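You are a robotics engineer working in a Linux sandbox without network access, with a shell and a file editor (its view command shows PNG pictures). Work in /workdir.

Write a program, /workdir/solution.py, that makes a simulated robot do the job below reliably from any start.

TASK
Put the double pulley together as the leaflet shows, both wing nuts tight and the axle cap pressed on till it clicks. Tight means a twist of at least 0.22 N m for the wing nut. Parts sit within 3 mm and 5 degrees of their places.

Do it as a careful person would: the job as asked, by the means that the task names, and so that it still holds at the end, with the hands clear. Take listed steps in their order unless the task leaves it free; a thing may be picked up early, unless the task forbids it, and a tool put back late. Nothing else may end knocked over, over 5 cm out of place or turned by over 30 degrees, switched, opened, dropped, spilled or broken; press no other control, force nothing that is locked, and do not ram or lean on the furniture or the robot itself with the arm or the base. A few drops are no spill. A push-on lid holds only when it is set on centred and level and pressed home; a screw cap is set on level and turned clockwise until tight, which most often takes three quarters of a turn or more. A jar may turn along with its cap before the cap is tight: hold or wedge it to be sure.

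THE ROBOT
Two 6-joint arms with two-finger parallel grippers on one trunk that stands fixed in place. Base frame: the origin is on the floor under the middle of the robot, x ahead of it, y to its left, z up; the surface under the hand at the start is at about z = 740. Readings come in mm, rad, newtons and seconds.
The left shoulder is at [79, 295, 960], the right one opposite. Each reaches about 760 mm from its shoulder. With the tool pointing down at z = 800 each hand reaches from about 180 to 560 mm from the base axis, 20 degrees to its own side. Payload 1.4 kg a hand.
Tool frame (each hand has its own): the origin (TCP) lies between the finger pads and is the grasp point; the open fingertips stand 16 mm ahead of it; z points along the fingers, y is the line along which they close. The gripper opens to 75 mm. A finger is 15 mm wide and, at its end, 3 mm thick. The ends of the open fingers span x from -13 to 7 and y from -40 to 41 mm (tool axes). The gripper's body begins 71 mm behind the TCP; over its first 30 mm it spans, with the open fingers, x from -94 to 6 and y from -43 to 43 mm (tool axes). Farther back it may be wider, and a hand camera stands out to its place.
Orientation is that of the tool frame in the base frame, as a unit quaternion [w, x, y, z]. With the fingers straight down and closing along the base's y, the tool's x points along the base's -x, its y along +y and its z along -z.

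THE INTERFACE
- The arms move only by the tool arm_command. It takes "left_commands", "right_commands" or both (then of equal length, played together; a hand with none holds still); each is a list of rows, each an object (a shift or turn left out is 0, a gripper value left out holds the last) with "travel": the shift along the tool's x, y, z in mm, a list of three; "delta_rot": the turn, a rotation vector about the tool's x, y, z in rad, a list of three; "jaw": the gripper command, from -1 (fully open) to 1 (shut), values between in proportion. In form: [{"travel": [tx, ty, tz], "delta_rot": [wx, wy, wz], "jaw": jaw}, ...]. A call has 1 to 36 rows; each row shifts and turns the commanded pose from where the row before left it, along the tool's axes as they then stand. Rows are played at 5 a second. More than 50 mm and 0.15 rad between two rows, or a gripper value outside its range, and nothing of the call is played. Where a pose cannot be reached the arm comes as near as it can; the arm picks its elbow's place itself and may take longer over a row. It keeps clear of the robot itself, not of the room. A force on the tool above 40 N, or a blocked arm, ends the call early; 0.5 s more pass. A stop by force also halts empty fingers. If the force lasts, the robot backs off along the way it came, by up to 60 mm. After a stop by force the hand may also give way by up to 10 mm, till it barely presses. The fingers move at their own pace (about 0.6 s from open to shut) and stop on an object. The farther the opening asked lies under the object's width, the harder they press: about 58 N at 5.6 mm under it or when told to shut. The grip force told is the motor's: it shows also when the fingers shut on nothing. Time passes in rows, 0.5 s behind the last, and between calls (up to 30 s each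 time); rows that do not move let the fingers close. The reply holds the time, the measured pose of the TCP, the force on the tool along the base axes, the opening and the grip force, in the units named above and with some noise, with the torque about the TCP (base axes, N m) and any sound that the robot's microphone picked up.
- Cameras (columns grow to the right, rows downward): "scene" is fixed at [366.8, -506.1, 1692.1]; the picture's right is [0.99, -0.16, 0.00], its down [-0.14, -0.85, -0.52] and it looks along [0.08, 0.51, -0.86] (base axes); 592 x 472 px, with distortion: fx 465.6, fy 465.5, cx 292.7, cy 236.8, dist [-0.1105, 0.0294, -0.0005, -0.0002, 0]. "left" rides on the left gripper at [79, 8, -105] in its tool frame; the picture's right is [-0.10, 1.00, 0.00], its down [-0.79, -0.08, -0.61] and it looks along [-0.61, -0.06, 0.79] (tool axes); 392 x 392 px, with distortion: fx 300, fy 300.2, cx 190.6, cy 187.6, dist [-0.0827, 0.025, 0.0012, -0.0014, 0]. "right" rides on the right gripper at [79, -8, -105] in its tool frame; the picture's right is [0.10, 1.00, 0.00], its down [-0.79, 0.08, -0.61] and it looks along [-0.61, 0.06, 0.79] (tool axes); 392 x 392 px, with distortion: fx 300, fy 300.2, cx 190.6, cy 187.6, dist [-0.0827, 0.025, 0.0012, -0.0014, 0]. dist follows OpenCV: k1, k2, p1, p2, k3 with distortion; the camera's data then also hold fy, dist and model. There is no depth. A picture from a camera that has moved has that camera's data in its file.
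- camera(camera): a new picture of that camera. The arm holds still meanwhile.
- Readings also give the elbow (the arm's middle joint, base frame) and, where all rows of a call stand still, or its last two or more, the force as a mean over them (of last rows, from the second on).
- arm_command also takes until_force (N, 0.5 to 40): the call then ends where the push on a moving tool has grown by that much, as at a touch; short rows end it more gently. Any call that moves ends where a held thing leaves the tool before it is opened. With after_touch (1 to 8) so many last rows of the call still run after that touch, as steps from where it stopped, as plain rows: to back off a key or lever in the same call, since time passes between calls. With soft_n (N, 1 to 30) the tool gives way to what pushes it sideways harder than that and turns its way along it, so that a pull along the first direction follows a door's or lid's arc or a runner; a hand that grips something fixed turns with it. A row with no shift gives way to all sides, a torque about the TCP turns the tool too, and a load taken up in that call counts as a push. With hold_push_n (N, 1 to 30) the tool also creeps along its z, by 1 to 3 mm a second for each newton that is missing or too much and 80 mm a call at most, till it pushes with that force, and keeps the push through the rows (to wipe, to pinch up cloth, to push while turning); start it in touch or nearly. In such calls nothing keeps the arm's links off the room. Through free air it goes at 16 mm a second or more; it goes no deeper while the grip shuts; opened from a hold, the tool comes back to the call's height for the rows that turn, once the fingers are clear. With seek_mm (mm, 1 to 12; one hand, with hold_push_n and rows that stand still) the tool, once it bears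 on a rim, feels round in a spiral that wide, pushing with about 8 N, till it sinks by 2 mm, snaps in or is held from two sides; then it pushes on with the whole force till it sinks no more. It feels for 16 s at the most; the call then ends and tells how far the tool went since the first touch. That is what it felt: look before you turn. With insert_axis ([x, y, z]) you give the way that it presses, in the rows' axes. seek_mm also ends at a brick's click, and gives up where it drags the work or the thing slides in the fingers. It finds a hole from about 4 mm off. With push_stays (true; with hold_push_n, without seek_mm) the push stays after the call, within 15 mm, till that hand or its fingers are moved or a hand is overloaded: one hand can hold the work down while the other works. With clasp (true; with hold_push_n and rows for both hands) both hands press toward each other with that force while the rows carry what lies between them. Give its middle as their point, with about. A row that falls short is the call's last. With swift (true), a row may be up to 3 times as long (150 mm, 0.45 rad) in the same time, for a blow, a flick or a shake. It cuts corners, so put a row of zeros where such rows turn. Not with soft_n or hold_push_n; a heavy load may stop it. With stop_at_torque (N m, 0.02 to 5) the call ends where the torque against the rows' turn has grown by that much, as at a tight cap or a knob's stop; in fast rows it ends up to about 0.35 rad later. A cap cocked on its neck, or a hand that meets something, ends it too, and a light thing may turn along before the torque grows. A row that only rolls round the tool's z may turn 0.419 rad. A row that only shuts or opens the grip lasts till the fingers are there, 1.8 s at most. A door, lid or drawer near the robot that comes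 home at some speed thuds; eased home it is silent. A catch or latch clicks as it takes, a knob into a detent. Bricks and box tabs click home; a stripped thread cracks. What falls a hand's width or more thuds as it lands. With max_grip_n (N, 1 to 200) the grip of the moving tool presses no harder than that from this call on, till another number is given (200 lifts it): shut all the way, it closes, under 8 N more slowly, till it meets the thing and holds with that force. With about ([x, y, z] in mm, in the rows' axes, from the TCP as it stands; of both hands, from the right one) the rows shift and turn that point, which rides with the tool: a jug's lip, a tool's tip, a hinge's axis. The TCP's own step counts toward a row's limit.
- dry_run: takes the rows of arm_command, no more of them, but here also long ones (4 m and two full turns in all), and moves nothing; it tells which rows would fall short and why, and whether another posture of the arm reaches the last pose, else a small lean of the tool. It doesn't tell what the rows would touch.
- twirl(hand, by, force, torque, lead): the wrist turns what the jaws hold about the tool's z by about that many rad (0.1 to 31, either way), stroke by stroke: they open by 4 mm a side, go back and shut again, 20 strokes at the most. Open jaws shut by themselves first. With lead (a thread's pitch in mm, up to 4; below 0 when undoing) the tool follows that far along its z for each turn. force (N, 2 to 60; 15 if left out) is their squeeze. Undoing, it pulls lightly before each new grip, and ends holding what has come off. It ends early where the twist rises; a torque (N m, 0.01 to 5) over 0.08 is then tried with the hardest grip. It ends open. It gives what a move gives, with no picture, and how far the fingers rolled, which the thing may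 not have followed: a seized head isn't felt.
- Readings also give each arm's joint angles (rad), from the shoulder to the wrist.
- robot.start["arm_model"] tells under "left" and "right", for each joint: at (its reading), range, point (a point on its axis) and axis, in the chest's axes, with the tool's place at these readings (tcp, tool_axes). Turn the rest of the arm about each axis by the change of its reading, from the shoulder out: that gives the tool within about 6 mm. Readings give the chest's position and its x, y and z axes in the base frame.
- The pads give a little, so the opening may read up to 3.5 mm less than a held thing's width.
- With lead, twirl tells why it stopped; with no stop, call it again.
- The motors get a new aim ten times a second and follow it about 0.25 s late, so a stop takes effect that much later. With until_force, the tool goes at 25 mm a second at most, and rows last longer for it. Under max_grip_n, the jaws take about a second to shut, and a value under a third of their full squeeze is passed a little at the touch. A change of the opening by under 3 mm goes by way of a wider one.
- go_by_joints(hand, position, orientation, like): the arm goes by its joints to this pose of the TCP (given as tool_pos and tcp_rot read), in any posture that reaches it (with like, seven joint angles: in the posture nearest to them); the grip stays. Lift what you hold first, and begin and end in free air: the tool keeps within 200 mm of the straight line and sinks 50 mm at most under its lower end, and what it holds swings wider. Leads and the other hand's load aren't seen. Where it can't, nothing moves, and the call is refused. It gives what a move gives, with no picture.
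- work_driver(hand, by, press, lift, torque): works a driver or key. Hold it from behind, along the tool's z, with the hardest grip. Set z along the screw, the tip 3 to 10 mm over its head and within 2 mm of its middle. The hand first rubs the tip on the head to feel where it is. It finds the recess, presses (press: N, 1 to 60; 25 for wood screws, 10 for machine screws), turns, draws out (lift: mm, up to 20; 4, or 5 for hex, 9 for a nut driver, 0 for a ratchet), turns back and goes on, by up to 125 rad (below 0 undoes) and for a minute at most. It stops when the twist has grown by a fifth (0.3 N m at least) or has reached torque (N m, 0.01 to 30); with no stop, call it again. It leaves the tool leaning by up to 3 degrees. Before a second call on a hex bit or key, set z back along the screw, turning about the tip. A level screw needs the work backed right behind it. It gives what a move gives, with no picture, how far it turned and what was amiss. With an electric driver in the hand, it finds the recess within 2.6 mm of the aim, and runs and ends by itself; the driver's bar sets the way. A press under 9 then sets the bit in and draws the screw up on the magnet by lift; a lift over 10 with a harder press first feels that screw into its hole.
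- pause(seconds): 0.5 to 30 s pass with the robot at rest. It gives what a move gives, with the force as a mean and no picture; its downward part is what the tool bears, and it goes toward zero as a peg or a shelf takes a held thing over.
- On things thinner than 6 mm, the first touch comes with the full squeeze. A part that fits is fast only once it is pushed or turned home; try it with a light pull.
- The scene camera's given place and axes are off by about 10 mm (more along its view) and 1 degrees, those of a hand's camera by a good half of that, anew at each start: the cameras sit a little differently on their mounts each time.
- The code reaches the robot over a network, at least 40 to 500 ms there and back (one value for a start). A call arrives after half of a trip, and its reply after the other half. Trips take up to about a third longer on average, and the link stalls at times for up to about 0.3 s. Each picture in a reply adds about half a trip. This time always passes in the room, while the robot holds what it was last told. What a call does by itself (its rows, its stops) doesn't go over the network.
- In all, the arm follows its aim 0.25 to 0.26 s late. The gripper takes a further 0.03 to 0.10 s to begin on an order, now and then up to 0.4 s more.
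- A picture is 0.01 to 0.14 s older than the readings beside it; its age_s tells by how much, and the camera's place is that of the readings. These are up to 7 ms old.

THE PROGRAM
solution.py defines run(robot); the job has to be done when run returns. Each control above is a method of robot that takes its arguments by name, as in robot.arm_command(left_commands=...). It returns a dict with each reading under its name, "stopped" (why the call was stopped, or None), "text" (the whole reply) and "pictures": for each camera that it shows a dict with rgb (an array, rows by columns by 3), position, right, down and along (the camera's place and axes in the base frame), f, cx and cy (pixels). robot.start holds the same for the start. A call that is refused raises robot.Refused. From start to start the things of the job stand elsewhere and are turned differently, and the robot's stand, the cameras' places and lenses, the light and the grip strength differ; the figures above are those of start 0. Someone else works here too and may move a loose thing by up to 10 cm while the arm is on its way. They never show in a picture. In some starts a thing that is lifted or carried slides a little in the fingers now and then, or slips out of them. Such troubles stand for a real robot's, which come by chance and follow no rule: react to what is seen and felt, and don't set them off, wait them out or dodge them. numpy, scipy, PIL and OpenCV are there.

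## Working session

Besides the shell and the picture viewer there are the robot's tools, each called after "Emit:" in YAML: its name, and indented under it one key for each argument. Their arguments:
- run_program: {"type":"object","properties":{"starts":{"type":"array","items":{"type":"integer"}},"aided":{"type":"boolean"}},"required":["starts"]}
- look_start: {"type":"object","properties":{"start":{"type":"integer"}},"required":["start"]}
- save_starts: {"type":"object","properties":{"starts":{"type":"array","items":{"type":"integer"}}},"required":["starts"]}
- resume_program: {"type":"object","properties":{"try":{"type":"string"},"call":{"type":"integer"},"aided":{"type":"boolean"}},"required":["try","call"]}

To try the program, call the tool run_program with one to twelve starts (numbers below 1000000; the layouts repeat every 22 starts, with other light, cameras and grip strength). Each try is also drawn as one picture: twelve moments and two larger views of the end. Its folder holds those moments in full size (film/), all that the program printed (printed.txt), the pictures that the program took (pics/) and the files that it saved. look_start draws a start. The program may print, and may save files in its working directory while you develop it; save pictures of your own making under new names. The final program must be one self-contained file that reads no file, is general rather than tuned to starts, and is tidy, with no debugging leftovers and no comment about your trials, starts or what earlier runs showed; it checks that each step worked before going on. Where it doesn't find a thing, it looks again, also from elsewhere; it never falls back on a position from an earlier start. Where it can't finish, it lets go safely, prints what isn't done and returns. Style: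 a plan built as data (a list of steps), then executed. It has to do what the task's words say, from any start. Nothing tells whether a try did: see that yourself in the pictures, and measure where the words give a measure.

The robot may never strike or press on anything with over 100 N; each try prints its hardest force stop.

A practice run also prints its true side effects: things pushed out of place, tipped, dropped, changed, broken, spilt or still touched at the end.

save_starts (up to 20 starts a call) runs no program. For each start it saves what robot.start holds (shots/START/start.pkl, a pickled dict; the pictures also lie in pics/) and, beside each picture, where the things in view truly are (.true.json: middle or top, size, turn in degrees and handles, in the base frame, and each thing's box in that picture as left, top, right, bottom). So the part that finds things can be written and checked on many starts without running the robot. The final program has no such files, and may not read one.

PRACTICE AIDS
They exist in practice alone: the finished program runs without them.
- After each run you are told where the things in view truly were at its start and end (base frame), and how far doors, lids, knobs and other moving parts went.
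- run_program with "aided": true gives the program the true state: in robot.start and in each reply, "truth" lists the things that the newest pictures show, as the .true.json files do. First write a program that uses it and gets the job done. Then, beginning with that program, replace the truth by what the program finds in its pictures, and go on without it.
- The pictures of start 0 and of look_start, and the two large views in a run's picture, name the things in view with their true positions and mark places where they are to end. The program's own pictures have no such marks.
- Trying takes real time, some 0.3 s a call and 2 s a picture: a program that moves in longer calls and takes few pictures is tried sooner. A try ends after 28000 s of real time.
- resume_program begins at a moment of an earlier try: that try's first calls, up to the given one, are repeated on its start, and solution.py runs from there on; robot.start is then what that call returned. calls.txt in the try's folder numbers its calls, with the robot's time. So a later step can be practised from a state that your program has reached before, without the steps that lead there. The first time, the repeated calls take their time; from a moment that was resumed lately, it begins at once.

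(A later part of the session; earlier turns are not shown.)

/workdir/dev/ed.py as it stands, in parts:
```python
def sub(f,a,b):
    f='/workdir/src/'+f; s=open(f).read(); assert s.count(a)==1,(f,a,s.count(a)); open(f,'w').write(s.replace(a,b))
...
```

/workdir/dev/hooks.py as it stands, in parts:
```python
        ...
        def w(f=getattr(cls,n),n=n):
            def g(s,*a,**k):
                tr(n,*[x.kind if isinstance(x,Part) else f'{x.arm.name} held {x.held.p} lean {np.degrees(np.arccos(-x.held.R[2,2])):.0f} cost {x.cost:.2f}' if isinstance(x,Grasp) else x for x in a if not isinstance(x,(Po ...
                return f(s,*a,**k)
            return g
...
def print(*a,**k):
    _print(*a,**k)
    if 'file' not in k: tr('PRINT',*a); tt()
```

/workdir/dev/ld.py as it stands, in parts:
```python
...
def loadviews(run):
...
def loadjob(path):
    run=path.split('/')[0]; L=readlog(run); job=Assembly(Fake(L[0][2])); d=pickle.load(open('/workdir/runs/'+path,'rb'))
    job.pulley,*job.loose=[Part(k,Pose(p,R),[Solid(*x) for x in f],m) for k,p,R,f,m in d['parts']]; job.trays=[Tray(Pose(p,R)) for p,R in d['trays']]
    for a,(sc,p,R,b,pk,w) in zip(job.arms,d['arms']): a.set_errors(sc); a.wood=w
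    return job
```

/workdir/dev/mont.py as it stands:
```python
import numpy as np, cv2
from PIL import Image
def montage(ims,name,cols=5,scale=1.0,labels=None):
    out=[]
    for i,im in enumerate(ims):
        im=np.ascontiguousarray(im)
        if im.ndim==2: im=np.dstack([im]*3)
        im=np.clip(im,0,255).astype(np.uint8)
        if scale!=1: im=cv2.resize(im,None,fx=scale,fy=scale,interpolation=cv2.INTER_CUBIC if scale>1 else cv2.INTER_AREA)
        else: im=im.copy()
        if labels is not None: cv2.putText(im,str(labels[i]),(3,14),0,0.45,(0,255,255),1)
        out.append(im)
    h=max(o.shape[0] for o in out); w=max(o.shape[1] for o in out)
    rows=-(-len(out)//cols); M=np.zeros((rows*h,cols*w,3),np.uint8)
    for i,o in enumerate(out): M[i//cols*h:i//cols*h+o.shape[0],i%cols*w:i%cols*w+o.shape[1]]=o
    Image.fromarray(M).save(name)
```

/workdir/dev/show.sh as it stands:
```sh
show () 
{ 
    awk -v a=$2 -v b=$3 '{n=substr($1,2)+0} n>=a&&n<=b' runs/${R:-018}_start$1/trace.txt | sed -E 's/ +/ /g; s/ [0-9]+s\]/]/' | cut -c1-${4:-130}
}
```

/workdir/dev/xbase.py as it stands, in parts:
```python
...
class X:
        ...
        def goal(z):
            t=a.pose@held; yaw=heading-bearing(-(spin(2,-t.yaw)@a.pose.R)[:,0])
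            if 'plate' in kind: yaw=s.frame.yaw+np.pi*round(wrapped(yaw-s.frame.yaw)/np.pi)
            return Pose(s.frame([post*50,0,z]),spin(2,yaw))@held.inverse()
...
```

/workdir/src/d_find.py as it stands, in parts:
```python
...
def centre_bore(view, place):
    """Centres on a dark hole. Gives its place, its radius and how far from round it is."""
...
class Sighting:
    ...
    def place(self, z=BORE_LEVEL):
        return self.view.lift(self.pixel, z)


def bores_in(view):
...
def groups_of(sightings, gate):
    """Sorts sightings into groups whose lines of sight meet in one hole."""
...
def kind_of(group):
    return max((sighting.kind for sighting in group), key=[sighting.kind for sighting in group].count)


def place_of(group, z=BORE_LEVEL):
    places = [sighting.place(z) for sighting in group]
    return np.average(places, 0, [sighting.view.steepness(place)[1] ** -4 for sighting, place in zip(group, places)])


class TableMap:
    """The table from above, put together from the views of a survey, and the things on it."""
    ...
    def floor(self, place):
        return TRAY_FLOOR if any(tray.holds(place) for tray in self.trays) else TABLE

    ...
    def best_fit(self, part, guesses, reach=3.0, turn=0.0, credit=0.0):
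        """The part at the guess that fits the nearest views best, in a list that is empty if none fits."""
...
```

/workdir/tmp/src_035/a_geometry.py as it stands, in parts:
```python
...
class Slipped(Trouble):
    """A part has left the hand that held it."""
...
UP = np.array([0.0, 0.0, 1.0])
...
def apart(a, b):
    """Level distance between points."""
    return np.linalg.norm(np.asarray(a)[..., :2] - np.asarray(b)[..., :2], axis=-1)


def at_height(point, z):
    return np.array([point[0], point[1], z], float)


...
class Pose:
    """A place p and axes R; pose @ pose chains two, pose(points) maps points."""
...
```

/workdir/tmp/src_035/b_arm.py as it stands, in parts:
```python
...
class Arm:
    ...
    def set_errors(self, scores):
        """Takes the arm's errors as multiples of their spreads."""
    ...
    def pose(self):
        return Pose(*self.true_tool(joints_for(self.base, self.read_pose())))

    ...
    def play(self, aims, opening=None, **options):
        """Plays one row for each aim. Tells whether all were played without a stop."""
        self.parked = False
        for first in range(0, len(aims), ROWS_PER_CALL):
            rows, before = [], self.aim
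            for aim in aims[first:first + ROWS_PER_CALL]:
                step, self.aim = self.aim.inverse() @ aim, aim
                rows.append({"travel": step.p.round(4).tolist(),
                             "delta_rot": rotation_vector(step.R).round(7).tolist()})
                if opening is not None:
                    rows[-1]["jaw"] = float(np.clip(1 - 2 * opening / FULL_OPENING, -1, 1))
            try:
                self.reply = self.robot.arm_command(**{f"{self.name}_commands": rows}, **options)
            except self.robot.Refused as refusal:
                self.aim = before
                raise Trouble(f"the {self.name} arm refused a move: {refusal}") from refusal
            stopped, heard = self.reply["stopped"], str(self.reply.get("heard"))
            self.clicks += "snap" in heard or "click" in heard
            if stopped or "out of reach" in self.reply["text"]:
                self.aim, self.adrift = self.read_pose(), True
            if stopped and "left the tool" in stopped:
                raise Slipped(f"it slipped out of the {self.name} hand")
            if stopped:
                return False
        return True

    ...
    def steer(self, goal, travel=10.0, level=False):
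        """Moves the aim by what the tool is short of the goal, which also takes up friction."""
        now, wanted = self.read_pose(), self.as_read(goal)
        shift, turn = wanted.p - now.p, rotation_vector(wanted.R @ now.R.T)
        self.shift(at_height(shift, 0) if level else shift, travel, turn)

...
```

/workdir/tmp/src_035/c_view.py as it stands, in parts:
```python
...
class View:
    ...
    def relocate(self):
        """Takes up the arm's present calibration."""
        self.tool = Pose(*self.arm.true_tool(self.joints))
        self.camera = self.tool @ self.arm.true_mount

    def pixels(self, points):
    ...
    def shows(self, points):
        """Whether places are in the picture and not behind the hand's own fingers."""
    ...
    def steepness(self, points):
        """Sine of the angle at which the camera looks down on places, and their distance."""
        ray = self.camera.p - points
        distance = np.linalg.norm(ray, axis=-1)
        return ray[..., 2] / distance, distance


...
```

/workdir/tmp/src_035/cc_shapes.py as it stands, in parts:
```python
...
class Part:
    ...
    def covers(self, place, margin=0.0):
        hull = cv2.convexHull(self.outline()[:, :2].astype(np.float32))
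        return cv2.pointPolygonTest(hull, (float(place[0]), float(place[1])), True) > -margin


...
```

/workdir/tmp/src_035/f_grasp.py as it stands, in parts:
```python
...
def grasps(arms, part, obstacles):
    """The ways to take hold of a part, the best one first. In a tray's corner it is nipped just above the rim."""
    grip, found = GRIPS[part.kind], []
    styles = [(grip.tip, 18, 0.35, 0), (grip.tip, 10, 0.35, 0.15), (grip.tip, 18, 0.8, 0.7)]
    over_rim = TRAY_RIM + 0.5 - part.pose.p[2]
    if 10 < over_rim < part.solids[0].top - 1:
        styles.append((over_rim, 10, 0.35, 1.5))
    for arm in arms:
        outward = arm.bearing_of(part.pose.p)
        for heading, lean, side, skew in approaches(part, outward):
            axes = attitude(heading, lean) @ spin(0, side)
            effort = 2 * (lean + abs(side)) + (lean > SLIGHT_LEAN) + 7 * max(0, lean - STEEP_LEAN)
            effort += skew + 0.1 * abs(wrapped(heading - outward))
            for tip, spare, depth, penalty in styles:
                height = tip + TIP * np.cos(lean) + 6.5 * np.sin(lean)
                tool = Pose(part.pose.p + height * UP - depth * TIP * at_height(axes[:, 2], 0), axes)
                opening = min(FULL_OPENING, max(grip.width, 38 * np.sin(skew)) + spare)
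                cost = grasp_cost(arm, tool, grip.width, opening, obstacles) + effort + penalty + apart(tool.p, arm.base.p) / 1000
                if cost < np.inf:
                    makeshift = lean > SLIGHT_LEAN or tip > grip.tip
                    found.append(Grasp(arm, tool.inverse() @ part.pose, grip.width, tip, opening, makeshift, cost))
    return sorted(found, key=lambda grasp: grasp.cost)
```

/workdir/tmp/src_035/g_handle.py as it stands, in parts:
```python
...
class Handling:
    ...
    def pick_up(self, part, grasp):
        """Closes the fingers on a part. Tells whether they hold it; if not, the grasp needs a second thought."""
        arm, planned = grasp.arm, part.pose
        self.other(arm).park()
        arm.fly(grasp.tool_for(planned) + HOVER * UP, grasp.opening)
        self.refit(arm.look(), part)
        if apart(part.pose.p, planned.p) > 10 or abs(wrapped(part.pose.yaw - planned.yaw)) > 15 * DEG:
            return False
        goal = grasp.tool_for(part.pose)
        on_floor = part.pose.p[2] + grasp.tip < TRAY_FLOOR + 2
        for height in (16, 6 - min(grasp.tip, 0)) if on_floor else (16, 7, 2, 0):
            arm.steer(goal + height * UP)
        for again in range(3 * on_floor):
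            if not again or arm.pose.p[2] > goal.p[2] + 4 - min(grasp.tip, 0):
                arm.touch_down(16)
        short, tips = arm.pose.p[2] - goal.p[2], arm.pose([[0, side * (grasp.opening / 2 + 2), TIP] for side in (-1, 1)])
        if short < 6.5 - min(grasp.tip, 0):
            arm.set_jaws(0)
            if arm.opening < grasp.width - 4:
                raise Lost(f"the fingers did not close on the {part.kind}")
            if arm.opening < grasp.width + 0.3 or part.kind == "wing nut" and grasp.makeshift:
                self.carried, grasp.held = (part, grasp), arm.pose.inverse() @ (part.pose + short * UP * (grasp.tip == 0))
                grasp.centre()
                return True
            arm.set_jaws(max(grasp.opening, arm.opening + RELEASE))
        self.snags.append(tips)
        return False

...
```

```bash
cd /workdir && . dev/show.sh; R=035 show 73 556 567 150; grep SURVEY runs/035_start73/trace.txt | sed -E 's/ +/ /g; s/cap \[[^;]*m0.[0-3].;//g' | cut -c1-520; R=035 show 67 349 361 150
```

```text
[556] r rise 5 [ 364.17 -239.08 847.19] h11.1 lag [-1.45 -0.64 -2.72] F [-0.2 -0.6 -0.5] Mz -0.01 w 26.9 
[557] r fly 12 [ 373.75 -236.55 791.72] h-12.1 lag [1.54 1.47 3.63] F [0.1 0.1 1.3] Mz -0.04 w 33.9 
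[558] fit wing nut [ 371.81 -239.07 740. ] 170.2 d [-0.42 -0.98 0. ] 2.5 s=0.53 
[559] r steer 3 [ 370.79 -238.51 770.96] h-10.2 lag [0.48 2.07 2.53] F [-0.3 -0.7 -0.2] Mz -0.02 w 33.9 
[560] r steer 2 [ 370.18 -238.62 761.1 ] h-9.9 lag [-1.16 2.51 1.76] F [ 0.2 -0.4 -0.1] Mz -0.04 w 33.9 
[561] r touch_down 3 [ 371.51 -238.84 757.95] h-9.9 lag [0.14 2.31 2.56] F [0.8 0.5 0.4] Mz -0.03 w 33.9 
[562] r touch_down 3 [ 371.43 -239.26 755.32] h-9.9 lag [0.04 1.91 3.96] F [-1. 1. 2.8] Mz -0.02 w 33.9 
[563] r touch_down 3 [ 371.53 -239.26 755.23] h-9.9 lag [0.14 1.91 7.86] F [-0.8 0.4 5.7] Mz 0.0 w 33.9 
[564] r pick_up 2 [ 372.64 -238.74 755.24] h-9.7 lag [1.24 2.41 7.86] F [0.6 0.7 4.7] Mz 0.01 w 14.6 
[564] find_post wing nut right held [ 0.66 0. 16.02] lean 0 cost 0.36 52.0
[565] r rise 7 [ 373.08 -238.2 845.81] h-9.6 lag [ 0.39 0.54 -4.1 ] F [ 0.4 0.4 -1. ] Mz -0.01 w 0.0 
[566] r fly 24 [ 373.97 -237.68 846.38] h-9.3 lag [0. 0. 0.] F [ 0.2 -0.3 0.2] Mz -0.02 w 0.0 stopped in row 2 (right hand): the held thing left the t
[566] PRINT Trying to start a wing nut on the second post: it slipped out of the right hand.
[566] TRUTH []
[566] free_hands
[567] r relax 2 [ 373.77 -237.58 846.48] h-9.2 lag [-0.2 0.1 0.1] F [-0.1 0.3 0.6] Mz -0.04 w 0.0 
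[90 124s] SURVEY frame [417 61 740] -37 m0.55; eye plate [487 375 758] -91 m0.89; cheek plate [592 379 758] 89 m0.93; spacer [428 -93 740] 0 m0.72; spacer [ 521 -186 744] 0 m0.80; wheel [642 130 740] 0 m0.84; spacer [ 554 -302 744] 0 m0.89; spacer [ 588 -365 740] 0 m0.86; wing nut [ 651 -390 740] 108 m0.57; wing nut [ 446 -363 740] 144 m0.50; cap [ 295 -115 740] 0 m0.71;  
[438 733s] SURVEY frame [300 -2 740] -90 m0.44; cheek plate [592 380 758] -91 m0.92; wing nut [ 652 -390 740] 108 m0.60; wing nut [ 445 -363 740] 144 m0.67; wheel [ 637 -248 744] 0 m0.65; cap [ 391 -178 740] 0 m0.68; 
[660 1114s] SURVEY frame [300 -2 739] -92 m0.46; wing nut [ 373 -239 740] 120 m0.63; cap [ 392 -179 740] 0 m0.70; cap [ 789 -535 740] 0 m0.40; cap [801 266 740] 0 m0.43;
[349] fit frame [287.86 5.68 741. ] -92.6 d [0.32 3.67 1. ] 0.0 s=0.54 
[349] sits s=0.71
[349] TRUTH []
[349] CHECKPOINT lay the cheek plate on True real 1109
[349] STEP start a wing nut on the first post
[349] pick_up wing nut left held [ 8.21 -0. 14.4 ] lean 43 cost 3.24
[350] l rise 3 [288.24 3.92 845.67] h-92.7 lag [ 0.5 -0.51 -4.44] F [-0.1 0.1 0.5] Mz -0.01 w 71.1 
[353] l fly 42 [630.04 -41.93 788.74] h-48.2 lag [-0.13 -1.54 0.69] F [ 1.1 -0.6 -0.1] Mz 0.0 w 34.0 
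[354] fit wing nut [634.99 -41.06 740. ] 135.7 d [2.32 2.21 0. ] 3.7 s=0.51 
[355] l steer 6 [628. -37.22 764.44] h-44.6 lag [-4.14 -0.56 -7.37] F [ 1.3 -1.3 -1.3] Mz 0.0 w 34.0 
[356] l steer 5 [635.86 -40.5 772.48] h-44.2 lag [-0.76 -2.43 3.39] F [-1.2 0.7 0.5] Mz 0.02 w 34.0 
[357] l touch_down 6 [635.7 -39.65 768.56] h-44.3 lag [-0.86 -1.63 3.39] F [-1.6 0.3 0.8] Mz 0.0 w 34.0 
[358] l touch_down 6 [635.97 -39.59 764.35] h-44.3 lag [-0.56 -1.63 3.19] F [-0.2 1.2 0. ] Mz -0.02 w 34.0 
[359] l touch_down 6 [635.42 -39.4 759.63] h-44.2 lag [-1.06 -1.53 2.39] F [-1. 0.4 0.2] Mz -0.01 w 34.0 
[360] l touch_down 6 [636.48 -40.02 759.36] h-44.1 lag [-0.06 -2.13 6.29] F [ 0.1 -0.5 0.1] Mz -0.01 w 34.0 
[361] l pick_up 5 [639.14 -42.64 763.04] h-44.2 lag [ 2.44 -4.63 10.29] F [ 0.8 -0.6 -0.3] Mz 0.0 w 2.0 
[361] PRINT Trying to start a wing nut on the first post: the fingers did not close on the wing nut.
[361] TRUTH []
[361] free_hands
```

```bash
cd /workdir && cat > /tmp/e.py <<'E'
exec(open('dev/ed.py').read())
sub('f_grasp.py','''[(grip.tip, 18, 0.35, 0), (grip.tip, 10, 0.35, 0.15), (grip.tip, 18, 0.8, 0.7)]''','''[(grip.tip, 18, 0.45, 0), (grip.tip, 10, 0.45, 0.15), (grip.tip, 18, 0.8, 0.7)]''')
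sub('f_grasp.py','''(over_rim, 10, 0.35, 1.5)''','''(over_rim, 10, 0.45, 1.5)''')
sub('g_handle.py','''            arm.steer(goal + height * UP)
        for again''','''            arm.steer(goal + height * UP)
        if apart(arm.pose.p, goal.p) > 2.5:
            arm.steer(goal, level=True)
        for again''')
sub('b_arm.py','''raise Slipped(f"it slipped out of the {self.name} hand")''','''raise Slipped("a part has slipped out of the fingers")''')
E
python /tmp/e.py; grep -n "Slipped" src/*.py; cat dev/w4.py; cat > dev/b5.py <<'E'
exec(open('/workdir/dev/ld.py').read())
run,ck=sys.argv[1],int(sys.argv[2]); at=np.array([float(sys.argv[3]),float(sys.argv[4]),750])
arms,V,_=loadviews(run); job=loadjob(f'{run}/ck_{ck}.pkl')
for a,b in zip(arms.values(),job.arms): a.set_errors(b.scores); a.wood=b.wood
V=[v for v in V if ck-96<v.call<=ck][-44:]
for v in V: v.relocate()
I=[]
for v in V:
    st,d=v.steepness(at)
    if v.shows(at[None])[0] and st>0.4 and d<420:
        S=[s for s in bores_in(v) if apart(s.place(),at)<12]
        print(v.call,v.arm.name,'steep %.2f d %.0f'%(st,d),[(s.kind,s.place().round()) for s in S], centre_bore(v,at_height(at,756.6))[1:])
        u=v.pixels(at).astype(int); im=cv2.copyMakeBorder(v.rgb,70,70,70,70,0)[u[1]:u[1]+140,u[0]:u[0]+140]; I.append(cv2.resize(im,None,fx=2,fy=2)[:,:,::-1])
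cv2.imwrite('/workdir/tmp/a.png',np.hstack(I[:6]))
E
python dev/b5.py 035_start73 90 637 -248
```

```text
src/a_geometry.py:26:class Slipped(Trouble):
src/b_arm.py:182:                raise Slipped("a part has slipped out of the fingers")
exec(open('/workdir/dev/s8.py').read().split("if __name__")[0])
ALL=RUNS+sorted(os.path.basename(p) for p in glob.glob('runs/01[389]_start*')+glob.glob('runs/02[3-9]_start*'))
cnt=Counter()
for run in ALL[int(sys.argv[1])::2]:
    if len(sys.argv)>2 and not run.startswith(sys.argv[2]): continue
    arms,V,truth=surveyed(run); V=V[:44]; M=marks(truth)
    for v in V:
        for b in bores_in(v):
            k=[k for k,p in M if apart(b.place(p[2]),p)<7]; cnt[(k[0] if k else 'none',b.kind)]+=1
    found,loose=TableMap(V).parts(Part('frame')); o=[]
    for kind,n in KIT.items():
        P=sorted((p for p in loose if p.kind==kind),key=lambda p:-p.merit)
        ok=[any(KIND.get(t['name'])==kind and apart(truepose(t).p,p.pose.p)<6 for t in truth) for p in P]
        if ok[:n]!=[True]*n or any(p.merit>0.4 for p in P[n:]) or P[n-1].merit<SURE_FIT: o.append((kind,[(k,round(p.merit,2)) for k,p in zip(ok,P)]))
    if o or not found: print(run,len(found),o,flush=True)
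print(sorted(cnt.items()))
54 right steep 0.64 d 331 [('wheel', array([ 637., -246.,  756.]))] (np.float64(4.692690559388019), np.float64(0.08539714933257081))
56 right steep 0.77 d 279 [('eye plate', array([ 637., -248.,  756.]))] (np.float64(4.673704218607692), np.float64(0.10049553532598697))
58 right steep 0.93 d 234 [('wing nut', array([ 637., -248.,  756.]))] (np.float64(4.07156006036538), np.float64(0.033749488652417364))
84 right steep 0.65 d 323 [('eye plate', array([ 638., -252.,  756.]))] (np.float64(3.8229275848199764), np.float64(0.12606176690021864))
```

View /workdir/tmp/a.png

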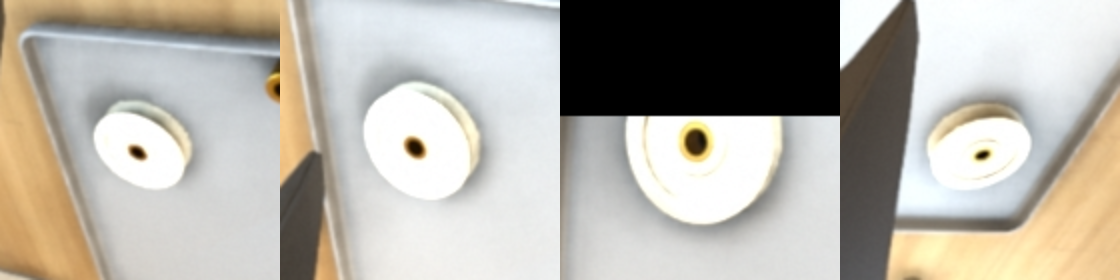

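```bash
cd /workdir && nproc; sed -n 1,22p dev/s8.py; cat > dev/b6.py <<'E'
exec(open('/workdir/dev/ld.py').read())
cv2.setNumThreads(1)
ALL=sorted(os.path.basename(p) for p in glob.glob('runs/019_start*')+glob.glob('runs/023_start*')+glob.glob('runs/035_start*'))
for run in ALL[int(sys.argv[1])::int(sys.argv[2])]:
    arms,V,_=loadviews(run); job=loadjob(f'{run}/ck_90.pkl')
    for a,b in zip(arms.values(),job.arms): a.set_errors(b.scores); a.wood=b.wood
    V=V[:44]
    for v in V: v.relocate()
    T=TableMap(V); G=groups_of([s for v in V for s in bores_in(v)],8); plates=[p for p in job.loose if 'plate' in p.kind]
    W,O=[],[]
    for g in G:
        fl=T.floor(place_of(g)); p=at_height(place_of(g,fl+12.6),fl)
        if any(q.covers(p,4) for q in plates): continue
        GOOD_FIT=0; f=T.best_fit(Part('wheel'),[Pose(p)],2.0)
        (W if kind_of(g)=='wheel' else O).append((round(f[0].merit,2) if f else 0,kind_of(g)[:3],len(g)))
    print(run,'W',[w[0] for w in W],'others',sorted(O)[::-1][:2],flush=True)
E
for i in 0 1 2 3; do OMP_NUM_THREADS=1 python dev/b6.py $i 4 > tmp/b6_$i.txt 2>&1 & done; wait; cat tmp/b6_?.txt | sed 's/np.float64//g' | sort
```

```text
2
exec(open('/workdir/dev/ld.py').read())
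def surveyed(run):
    if run.startswith('007'): return calibrated(run)
    arms,V,truth=loadviews(run); V=V[:44]; d=pickle.load(open(sorted(glob.glob(f'runs/{run}/ck_*.pkl'),key=lambda f:int(f.split('_')[-1][:-4]))[0],'rb'))
    for a,x in zip(arms.values(),d['arms']): a.set_errors(x[0]); a.wood=x[5]
    for v in V: v.relocate()
    return arms,V,truth
if __name__=='__main__':
  for run in (RUNS+['013_start2','013_start4','013_start7','013_start9'])[int(sys.argv[1])::2]:
    arms,V,truth=surveyed(run); T=TableMap(V); parts=[Part(KIND[t['name']],truepose(t)) for t in truth if t['name'] in KIND and t['name']!='axle cap']
    cap=[t['centre'] for t in truth if t['name']=='axle cap'][0]; out=[]
    around = np.percentile([np.roll(T.light, o, (0, 1)) for o in ring_offsets(9)], 30, axis=0); L=cv2.GaussianBlur(T.light,(0,0),2)
    for i,g in enumerate(T.cap_guesses(parts)[:14]):
        at=tuple(((g.p-T.grid[0,0])[:2]/2).round().astype(int)); 
        worth=np.array([np.divide(*v.steepness(g.p))*v.shows(Part('cap',g).outline()).mean()**2 for v in V]); p,s=fit_outline([V[worth.argmax()]],SHAPES['cap'],g,4)
        if apart(g.p,cap)<10 or s>0.4: out.append(f"{'*' if apart(g.p,cap)<10 else ''}#{i} {g.p[:2].astype(int)} d{around[at]-L[at]:.2f} L{L[at]:.1f} s{s:.2f}")
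    print(run,*out,sep=' | ',flush=True)
019_start0 W [(0.62), (0.75)] others [((0.29), 'spa', 4), ((0.26), 'win', 6)]
019_start15 W [(0.78), (0.62)] others [((0.32), 'spa', 3), ((0.29), 'spa', 7)]
019_start16 W [(0.59), (0.76)] others [((0.27), 'win', 6), ((0.27), 'spa', 4)]
019_start18 W [(0.62), (0.62)] others [((0.24), 'win', 7), ((0.23), 'win', 3)]
019_start19 W [(0.53), (0.73)] others [((0.32), 'win', 3), ((0.28), 'spa', 4)]
019_start2 W [(0.69), (0.62)] others [((0.31), 'win', 3), ((0.28), 'spa', 5)]
019_start20 W [(0.67)] others [((0.65), 'win', 5), ((0.32), 'spa', 5)]
019_start21 W [(0.76), (0.61)] others [((0.3), 'spa', 3), ((0.26), 'win', 5)]
019_start26 W [(0.76), (0.55)] others [((0.28), 'win', 5), ((0.23), 'win', 3)]
019_start34 W [(0.76), (0.7)] others [((0.35), 'win', 5), ((0.31), 'spa', 6)]
019_start7 W [(0.62), (0.68)] others [((0.29), 'spa', 5), ((0.22), 'spa', 8)]
019_start9 W [(0.67), (0.63)] others [((0.28), 'win', 3), ((0.24), 'spa', 7)]
023_start44 W [(0.78), (0.7)] others [((0.31), 'spa', 7), ((0.3), 'spa', 4)]
023_start45 W [(0.64), (0.58)] others [((0.35), 'win', 3), ((0.33), 'spa', 4)]
023_start47 W [(0.76), (0.72)] others [((0.31), 'spa', 6), ((0.27), 'spa', 7)]
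023_start49 W [(0.76), (0.71)] others [((0.32), 'spa', 6), ((0.29), 'spa', 4)]
023_start50 W [(0.69), (0.7)] others [((0.28), 'spa', 6), ((0.25), 'win', 4)]
023_start52 W [(0.74), (0.63)] others [((0.24), 'win', 3), ((0.23), 'spa', 4)]
023_start54 W [(0.69), (0.73)] others [((0.34), 'spa', 2), ((0.28), 'spa', 5)]
023_start55 W [(0.63), (0.69)] others [((0.29), 'win', 4), ((0.27), 'win', 1)]
023_start56 W [(0.76), (0.67)] others [((0.34), 'win', 6), ((0.31), 'spa', 6)]
023_start57 W [(0.73), (0.75)] others [((0.32), 'win', 5), ((0.32), 'spa', 4)]
023_start58 W [(0.73), (0.63)] others [((0.29), 'spa', 3), ((0.26), 'win', 5)]
023_start61 W [(0.59), (0.69)] others [((0.25), 'win', 7), ((0.25), 'spa', 4)]
035_start62 W [(0.75), (0.57)] others [((0.28), 'win', 6), ((0.24), 'spa', 5)]
035_start63 W [(0.54), (0.74)] others [((0.33), 'win', 3), ((0.28), 'spa', 4)]
035_start64 W [(0.53), (0.59)] others [((0.31), 'spa', 3), ((0.27), 'spa', 6)]
035_start65 W [(0.67), (0.63)] others [((0.3), 'spa', 3), ((0.24), 'win', 5)]
035_start66 W [(0.76), (0.68)] others [((0.29), 'spa', 4), ((0.27), 'win', 8)]
035_start67 W [(0.72), (0.68)] others [((0.31), 'win', 3), ((0.29), 'spa', 10)]
035_start68 W [(0.71), (0.68)] others [((0.26), 'win', 3), ((0.23), 'win', 1)]
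035_start69 W [(0.72), (0.74)] others [((0.31), 'spa', 6), ((0.27), 'win', 1)]
035_start70 W [(0.76), (0.67)] others [((0.28), 'win', 4), ((0.25), 'win', 4)]
035_start71 W [(0.81), (0.63)] others [((0.31), 'spa', 6), ((0.26), 'spa', 5)]
035_start72 W [(0.71), (0.73)] others [((0.28), 'spa', 6), ((0.27), 'win', 4)]
035_start73 W [(0.64)] others [((0.44), 'eye', 4), ((0.31), 'spa', 5)]
```

```bash
cd /workdir; wc -l src/*.py; cat src/d_find.py
```

```text
  147 src/a_geometry.py
  309 src/b_arm.py
  102 src/c_view.py
  156 src/cc_shapes.py
  214 src/d_find.py
  113 src/e_calibrate.py
   99 src/f_grasp.py
  377 src/g_handle.py
  145 src/h_fasten.py
   59 src/i_plan.py
 1721 total


# --------------------------------------------------------------------------- finding things

BORE_LEVEL = 756.0              # about the height of the holes of parts that lie about
TABLE_EDGE = 212.0              # nearer than this stands the robot itself
TABLE_HALF = 610.0              # to each side
AROUND = direction(np.arange(32) * np.pi / 16)


def survey_grid(view):
    """A level grid over what a view sees of the table, and where on it the view is good."""
    grid = level_grid(at_height(view.lift([view.centre[0], 110], BORE_LEVEL), BORE_LEVEL), 260)
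    steep, distance = view.steepness(grid)
    return grid, view.shows(grid) & (steep > 0.45) & (distance < 400)


def ring_offsets(radius, count=12):
    return np.round(radius * direction(np.arange(count) * 2 * np.pi / count)[:, 1::-1]).astype(int)


def peaks(score, least, spacing=9):
    return map(tuple, np.argwhere((score == ndimage.maximum_filter(score, spacing)) & (score > least)))


def centre_bore(view, place):
    """Centres on a dark hole. Gives its place, its radius and how far from round it is."""
    radii = np.arange(1.5, 6.6, 0.1)
    shape = np.c_[AROUND[:, :2], np.ones(len(AROUND))]
    place, spoke = np.array(place, float), np.arange(len(AROUND))
    for _ in range(4):
        light = np.exp(view.colours(place + AROUND[:, None] * radii[:, None]).max(-1))
        half = (light[:, :8].mean() + light[:, 38:48].mean(1)) / 2
        index = np.argmax(light > half[:, None], 1).clip(1)
        before, after = light[spoke, index - 1], light[spoke, index]
        edge = radii[index - 1] + 0.1 * np.clip((half - before) / (after - before + 1e-6), 0, 1)
        fit = np.linalg.lstsq(shape, edge, rcond=None)[0]
        place[:2] += fit[:2]
    return place, fit[2], np.std(edge - shape @ fit)


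def bore_kind(view, place):
    """The kind of part that a hole belongs to, told by the colours on rings round it."""
    light, _, red, yellow = tones(view.colours(place + AROUND * np.array([6.3, 10, 12, 16, 33])[:, None, None]))
    if np.median(red[:2] - yellow[:2].clip(0)) > 0.2:
        return "cheek plate"
    if np.percentile(light[3], 15) > np.percentile(light[4], 75) + 0.15:
        return "wheel"
    even = np.ptp(np.percentile(light[1], [15, 85])) < 0.35 and abs(np.median(light[1]) - np.median(light[0])) < 0.1
    if even and np.median(yellow[0]) < 0.1:
        return "eye plate"
    return "spacer" if np.percentile(yellow[:3], 94) > 0.17 else "wing nut"


@dataclass
class Sighting:
    """A part's hole in one view."""
    view: View
    kind: str
    pixel: np.ndarray

    def place(self, z=BORE_LEVEL):
        return self.view.lift(self.pixel, z)


def bores_in(view):
    grid, good = survey_grid(view)
    light = view.colours(grid).max(-1)
    sharp = cv2.GaussianBlur(light, (0, 0), 0.7)
    rim = np.min([np.roll(sharp, offset, (0, 1)) for offset in ring_offsets(6)], 0)
    score = (rim - cv2.GaussianBlur(light, (0, 0), 1.2)) * ndimage.binary_erosion(good, iterations=7)
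    found = []
    for at in peaks(score, 0.35):
        place, radius, unround = centre_bore(view, grid[at])
        if unround < 0.35 and 2.9 < radius < 5.1:
            found.append(Sighting(view, bore_kind(view, place), view.pixels(place)))
    return found


def groups_of(sightings, gate):
    """Sorts sightings into groups whose lines of sight meet in one hole."""
    groups, tracks = [], []
    for sighting in sorted(sightings, key=lambda s: s.view.steepness(s.place())[1]):
        track = sighting.place(np.arange(748.0, 765.0, 2.0)[:, None])
        distances = [apart(track, others).mean(0).min() for others in tracks]
        if min(distances, default=gate) < gate:
            groups[np.argmin(distances)].append(sighting)
            tracks[np.argmin(distances)].append(track)
        else:
            groups.append([sighting])
            tracks.append([track])
    return groups


def kind_of(group):
    return max((sighting.kind for sighting in group), key=[sighting.kind for sighting in group].count)


def place_of(group, z=BORE_LEVEL):
    places = [sighting.place(z) for sighting in group]
    return np.average(places, 0, [sighting.view.steepness(place)[1] ** -4 for sighting, place in zip(group, places)])


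class TableMap:
    """The table from above, put together from the views of a survey, and the things on it."""

    STEP = 2.0

    def __init__(self, views):
        self.views = views
        x, y = np.meshgrid(np.arange(170, 800, self.STEP), np.arange(-640, 641, self.STEP), indexing="ij")
        self.grid = np.stack([x, y, np.full(x.shape, TABLE + 7)], -1)
        self.light, self.grey, self.red, self.yellow = tones(cv2.GaussianBlur(blend(views, self.grid), (0, 0), 0.7))
        self.trays = self.find_trays()

    def patches(self, mask, width, smallest, largest):
        """The places of each patch of a mask that is that wide, and of an area between two bounds."""
        brush = cv2.getStructuringElement(cv2.MORPH_ELLIPSE, (int(width / self.STEP) | 1,) * 2)
        labels, count = ndimage.label(cv2.morphologyEx(ndimage.binary_fill_holes(mask).astype(np.uint8), cv2.MORPH_OPEN, brush))
        patches = [self.grid[labels == label] for label in range(1, count + 1)]
        return [patch for patch in patches if smallest < len(patch) * self.STEP ** 2 < largest]

    def find_trays(self):
        trays = []
        for patch in self.patches(self.grey > 0.3, 80, 0.8 * 4 * TRAY_HALF.prod(), 1.4 * 4 * TRAY_HALF.prod()):
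            middle, size, angle = cv2.minAreaRect(patch[:, :2].astype(np.float32))
            guess = Pose(at_height(middle, TRAY_RIM), spin(2, (angle + 90 * (size[0] > size[1])) * DEG))
            if max(size) < 2 * TRAY_HALF.max() + 60:
                trays.append(self.fit_tray(guess))
        return trays

    def fit_tray(self, guess):
        """Shifts and turns a tray till it is greyest just inside its rim and least so just outside."""
        inside, outside = (np.concatenate([rectangle(TRAY_HALF + sign * gap) for gap in (1, 4, 8)]) for sign in (-1, 1))

        def contrast(pose):
            cells = (pose(np.array([inside, outside])) - self.grid[0, 0])[..., :2] / self.STEP
            grey = ndimage.map_coordinates(self.grey, cells.transpose(2, 0, 1), order=1).clip(0.1, 0.5)
            return np.mean(grey[0] - grey[1])

        guess = max((guess, guess @ Pose(np.zeros(3), spin(2, np.pi / 2))), key=contrast)
        for pitch in (6, 3, 1.5, 0.7):
            guess = max((Pose(guess.p + [x, y, 0], spin(2, turn / 130) @ guess.R)
                         for x, y, turn in product(np.arange(-2, 3) * pitch, repeat=3)), key=contrast)
        return Tray(guess)

    def floor(self, place):
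        return TRAY_FLOOR if any(tray.holds(place) for tray in self.trays) else TABLE

    def rest(self, kind, place):
        """The height at which a part lies when it is laid out."""
        floor = self.floor(place)
        return RAILS if "plate" in kind and floor > TABLE else floor

    def best_fit(self, part, guesses, reach=3.0, turn=0.0, credit=0.0):
        """The part at the guess that fits the nearest views best, in a list that is empty if none fits."""
        fits = [(None, 0.0)]
        for guess in guesses:
            outline = replace(part, pose=guess).outline()
            worth = np.array([np.divide(*view.steepness(guess.p)) * view.shows(outline).mean() ** 2 for view in self.views])
            views = [self.views[index] for index in np.argsort(-worth)[:3] if worth[index] >= 0.8 * worth.max()]
            fits.append(fit_outline(views, part.solids, guess, reach, turn))
        pose, strength = max(fits, key=lambda fit: fit[1])
        return [replace(part, pose=pose, merit=strength + credit)] if strength > GOOD_FIT else []

    def plate_guesses(self, groups):
        for z in (TABLE, TRAY_RIM, RAILS):
            for a, b in permutations([place_of(group, z + 4) for group in groups], 2):
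                for first, second in ((-1, 0), (0, 1), (-1, 1)):
                    if abs(apart(a, b) - (second - first) * POST_SPACING) < 4:
                        middle = a - first * (b - a) / (second - first)
                        yield Pose(at_height(middle, max(z, self.floor(middle))), spin(2, bearing(b - a)))

    def bored_parts(self):
        """The parts that lie with their holes up."""
        groups, parts = groups_of([sighting for view in self.views for sighting in bores_in(view)], 8), []
        for kind in ("eye plate", "cheek plate"):
            guesses = distinct(self.plate_guesses([group for group in groups if kind_of(group) == kind]))
            parts += self.best_fit(Part(kind), guesses, turn=2 * DEG, credit=0.2)
        for group in sorted(groups, key=len, reverse=True):
            kind, floor = kind_of(group), self.floor(place_of(group))
            place = at_height(place_of(group, floor + SHAPES[kind][0].top), floor)
            if "plate" not in kind and not any(part.covers(place, 4) for part in parts):
                turns = np.arange(0, 180, 12 if kind == "wing nut" else 180) * DEG
                parts += self.best_fit(Part(kind), [Pose(place, spin(2, turn)) for turn in turns],
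                                       reach=2.0, credit=0.05 * min(len(group), 4))
        return parts

    def pulley_guesses(self, others):
        for patch in self.patches((self.red > 0.25) | (self.grey > 0.3), 16, 2500, 15000):
            middle = patch.mean(0)
            along = np.linalg.svd(patch - middle, full_matrices=False)[2][0]
            if not any(part.covers(middle) for part in others):
                yield from (Pose(at_height(middle, TABLE), spin(2, bearing(way))) for way in (along, -along))

    def caps(self, others):
        """What looks like the cap: dark round spots that are neither coloured nor on other parts."""
        around = np.percentile([np.roll(self.light, offset, (0, 1)) for offset in ring_offsets(18 / self.STEP)], 30, axis=0)
        darkness = (around - cv2.GaussianBlur(self.light, (0, 0), 2)) * (self.yellow < 0.1) * (self.red < 0.1)
        found = []
        for at in peaks(darkness, 0.5):
            spot = at_height(self.grid[at], self.floor(self.grid[at]))
            if spot[0] > TABLE_EDGE and abs(spot[1]) < TABLE_HALF and not any(part.covers(spot, 6) for part in others):
                shaded = any(part.covers(spot, 25) for part in others if "plate" in part.kind)
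                found += self.best_fit(Part("cap"), [Pose(spot)], 4, credit=0.5 * min(darkness[at] - 0.7, 0.5) - 0.2 * shaded)
        return found

    def parts(self, pulley):
        """The pulley as it stands so far, if it is found, and all loose parts."""
        loose = self.bored_parts()
        found = self.best_fit(pulley, [pulley.pose] if pulley.pose else [], 5, 4 * DEG)
        found = found or self.best_fit(pulley, self.pulley_guesses(loose), 8, 8 * DEG)
        loose = [part for part in loose if not any(whole.covers(part.pose.p) for whole in found)]
        return found, loose + self.caps(found + loose)
```

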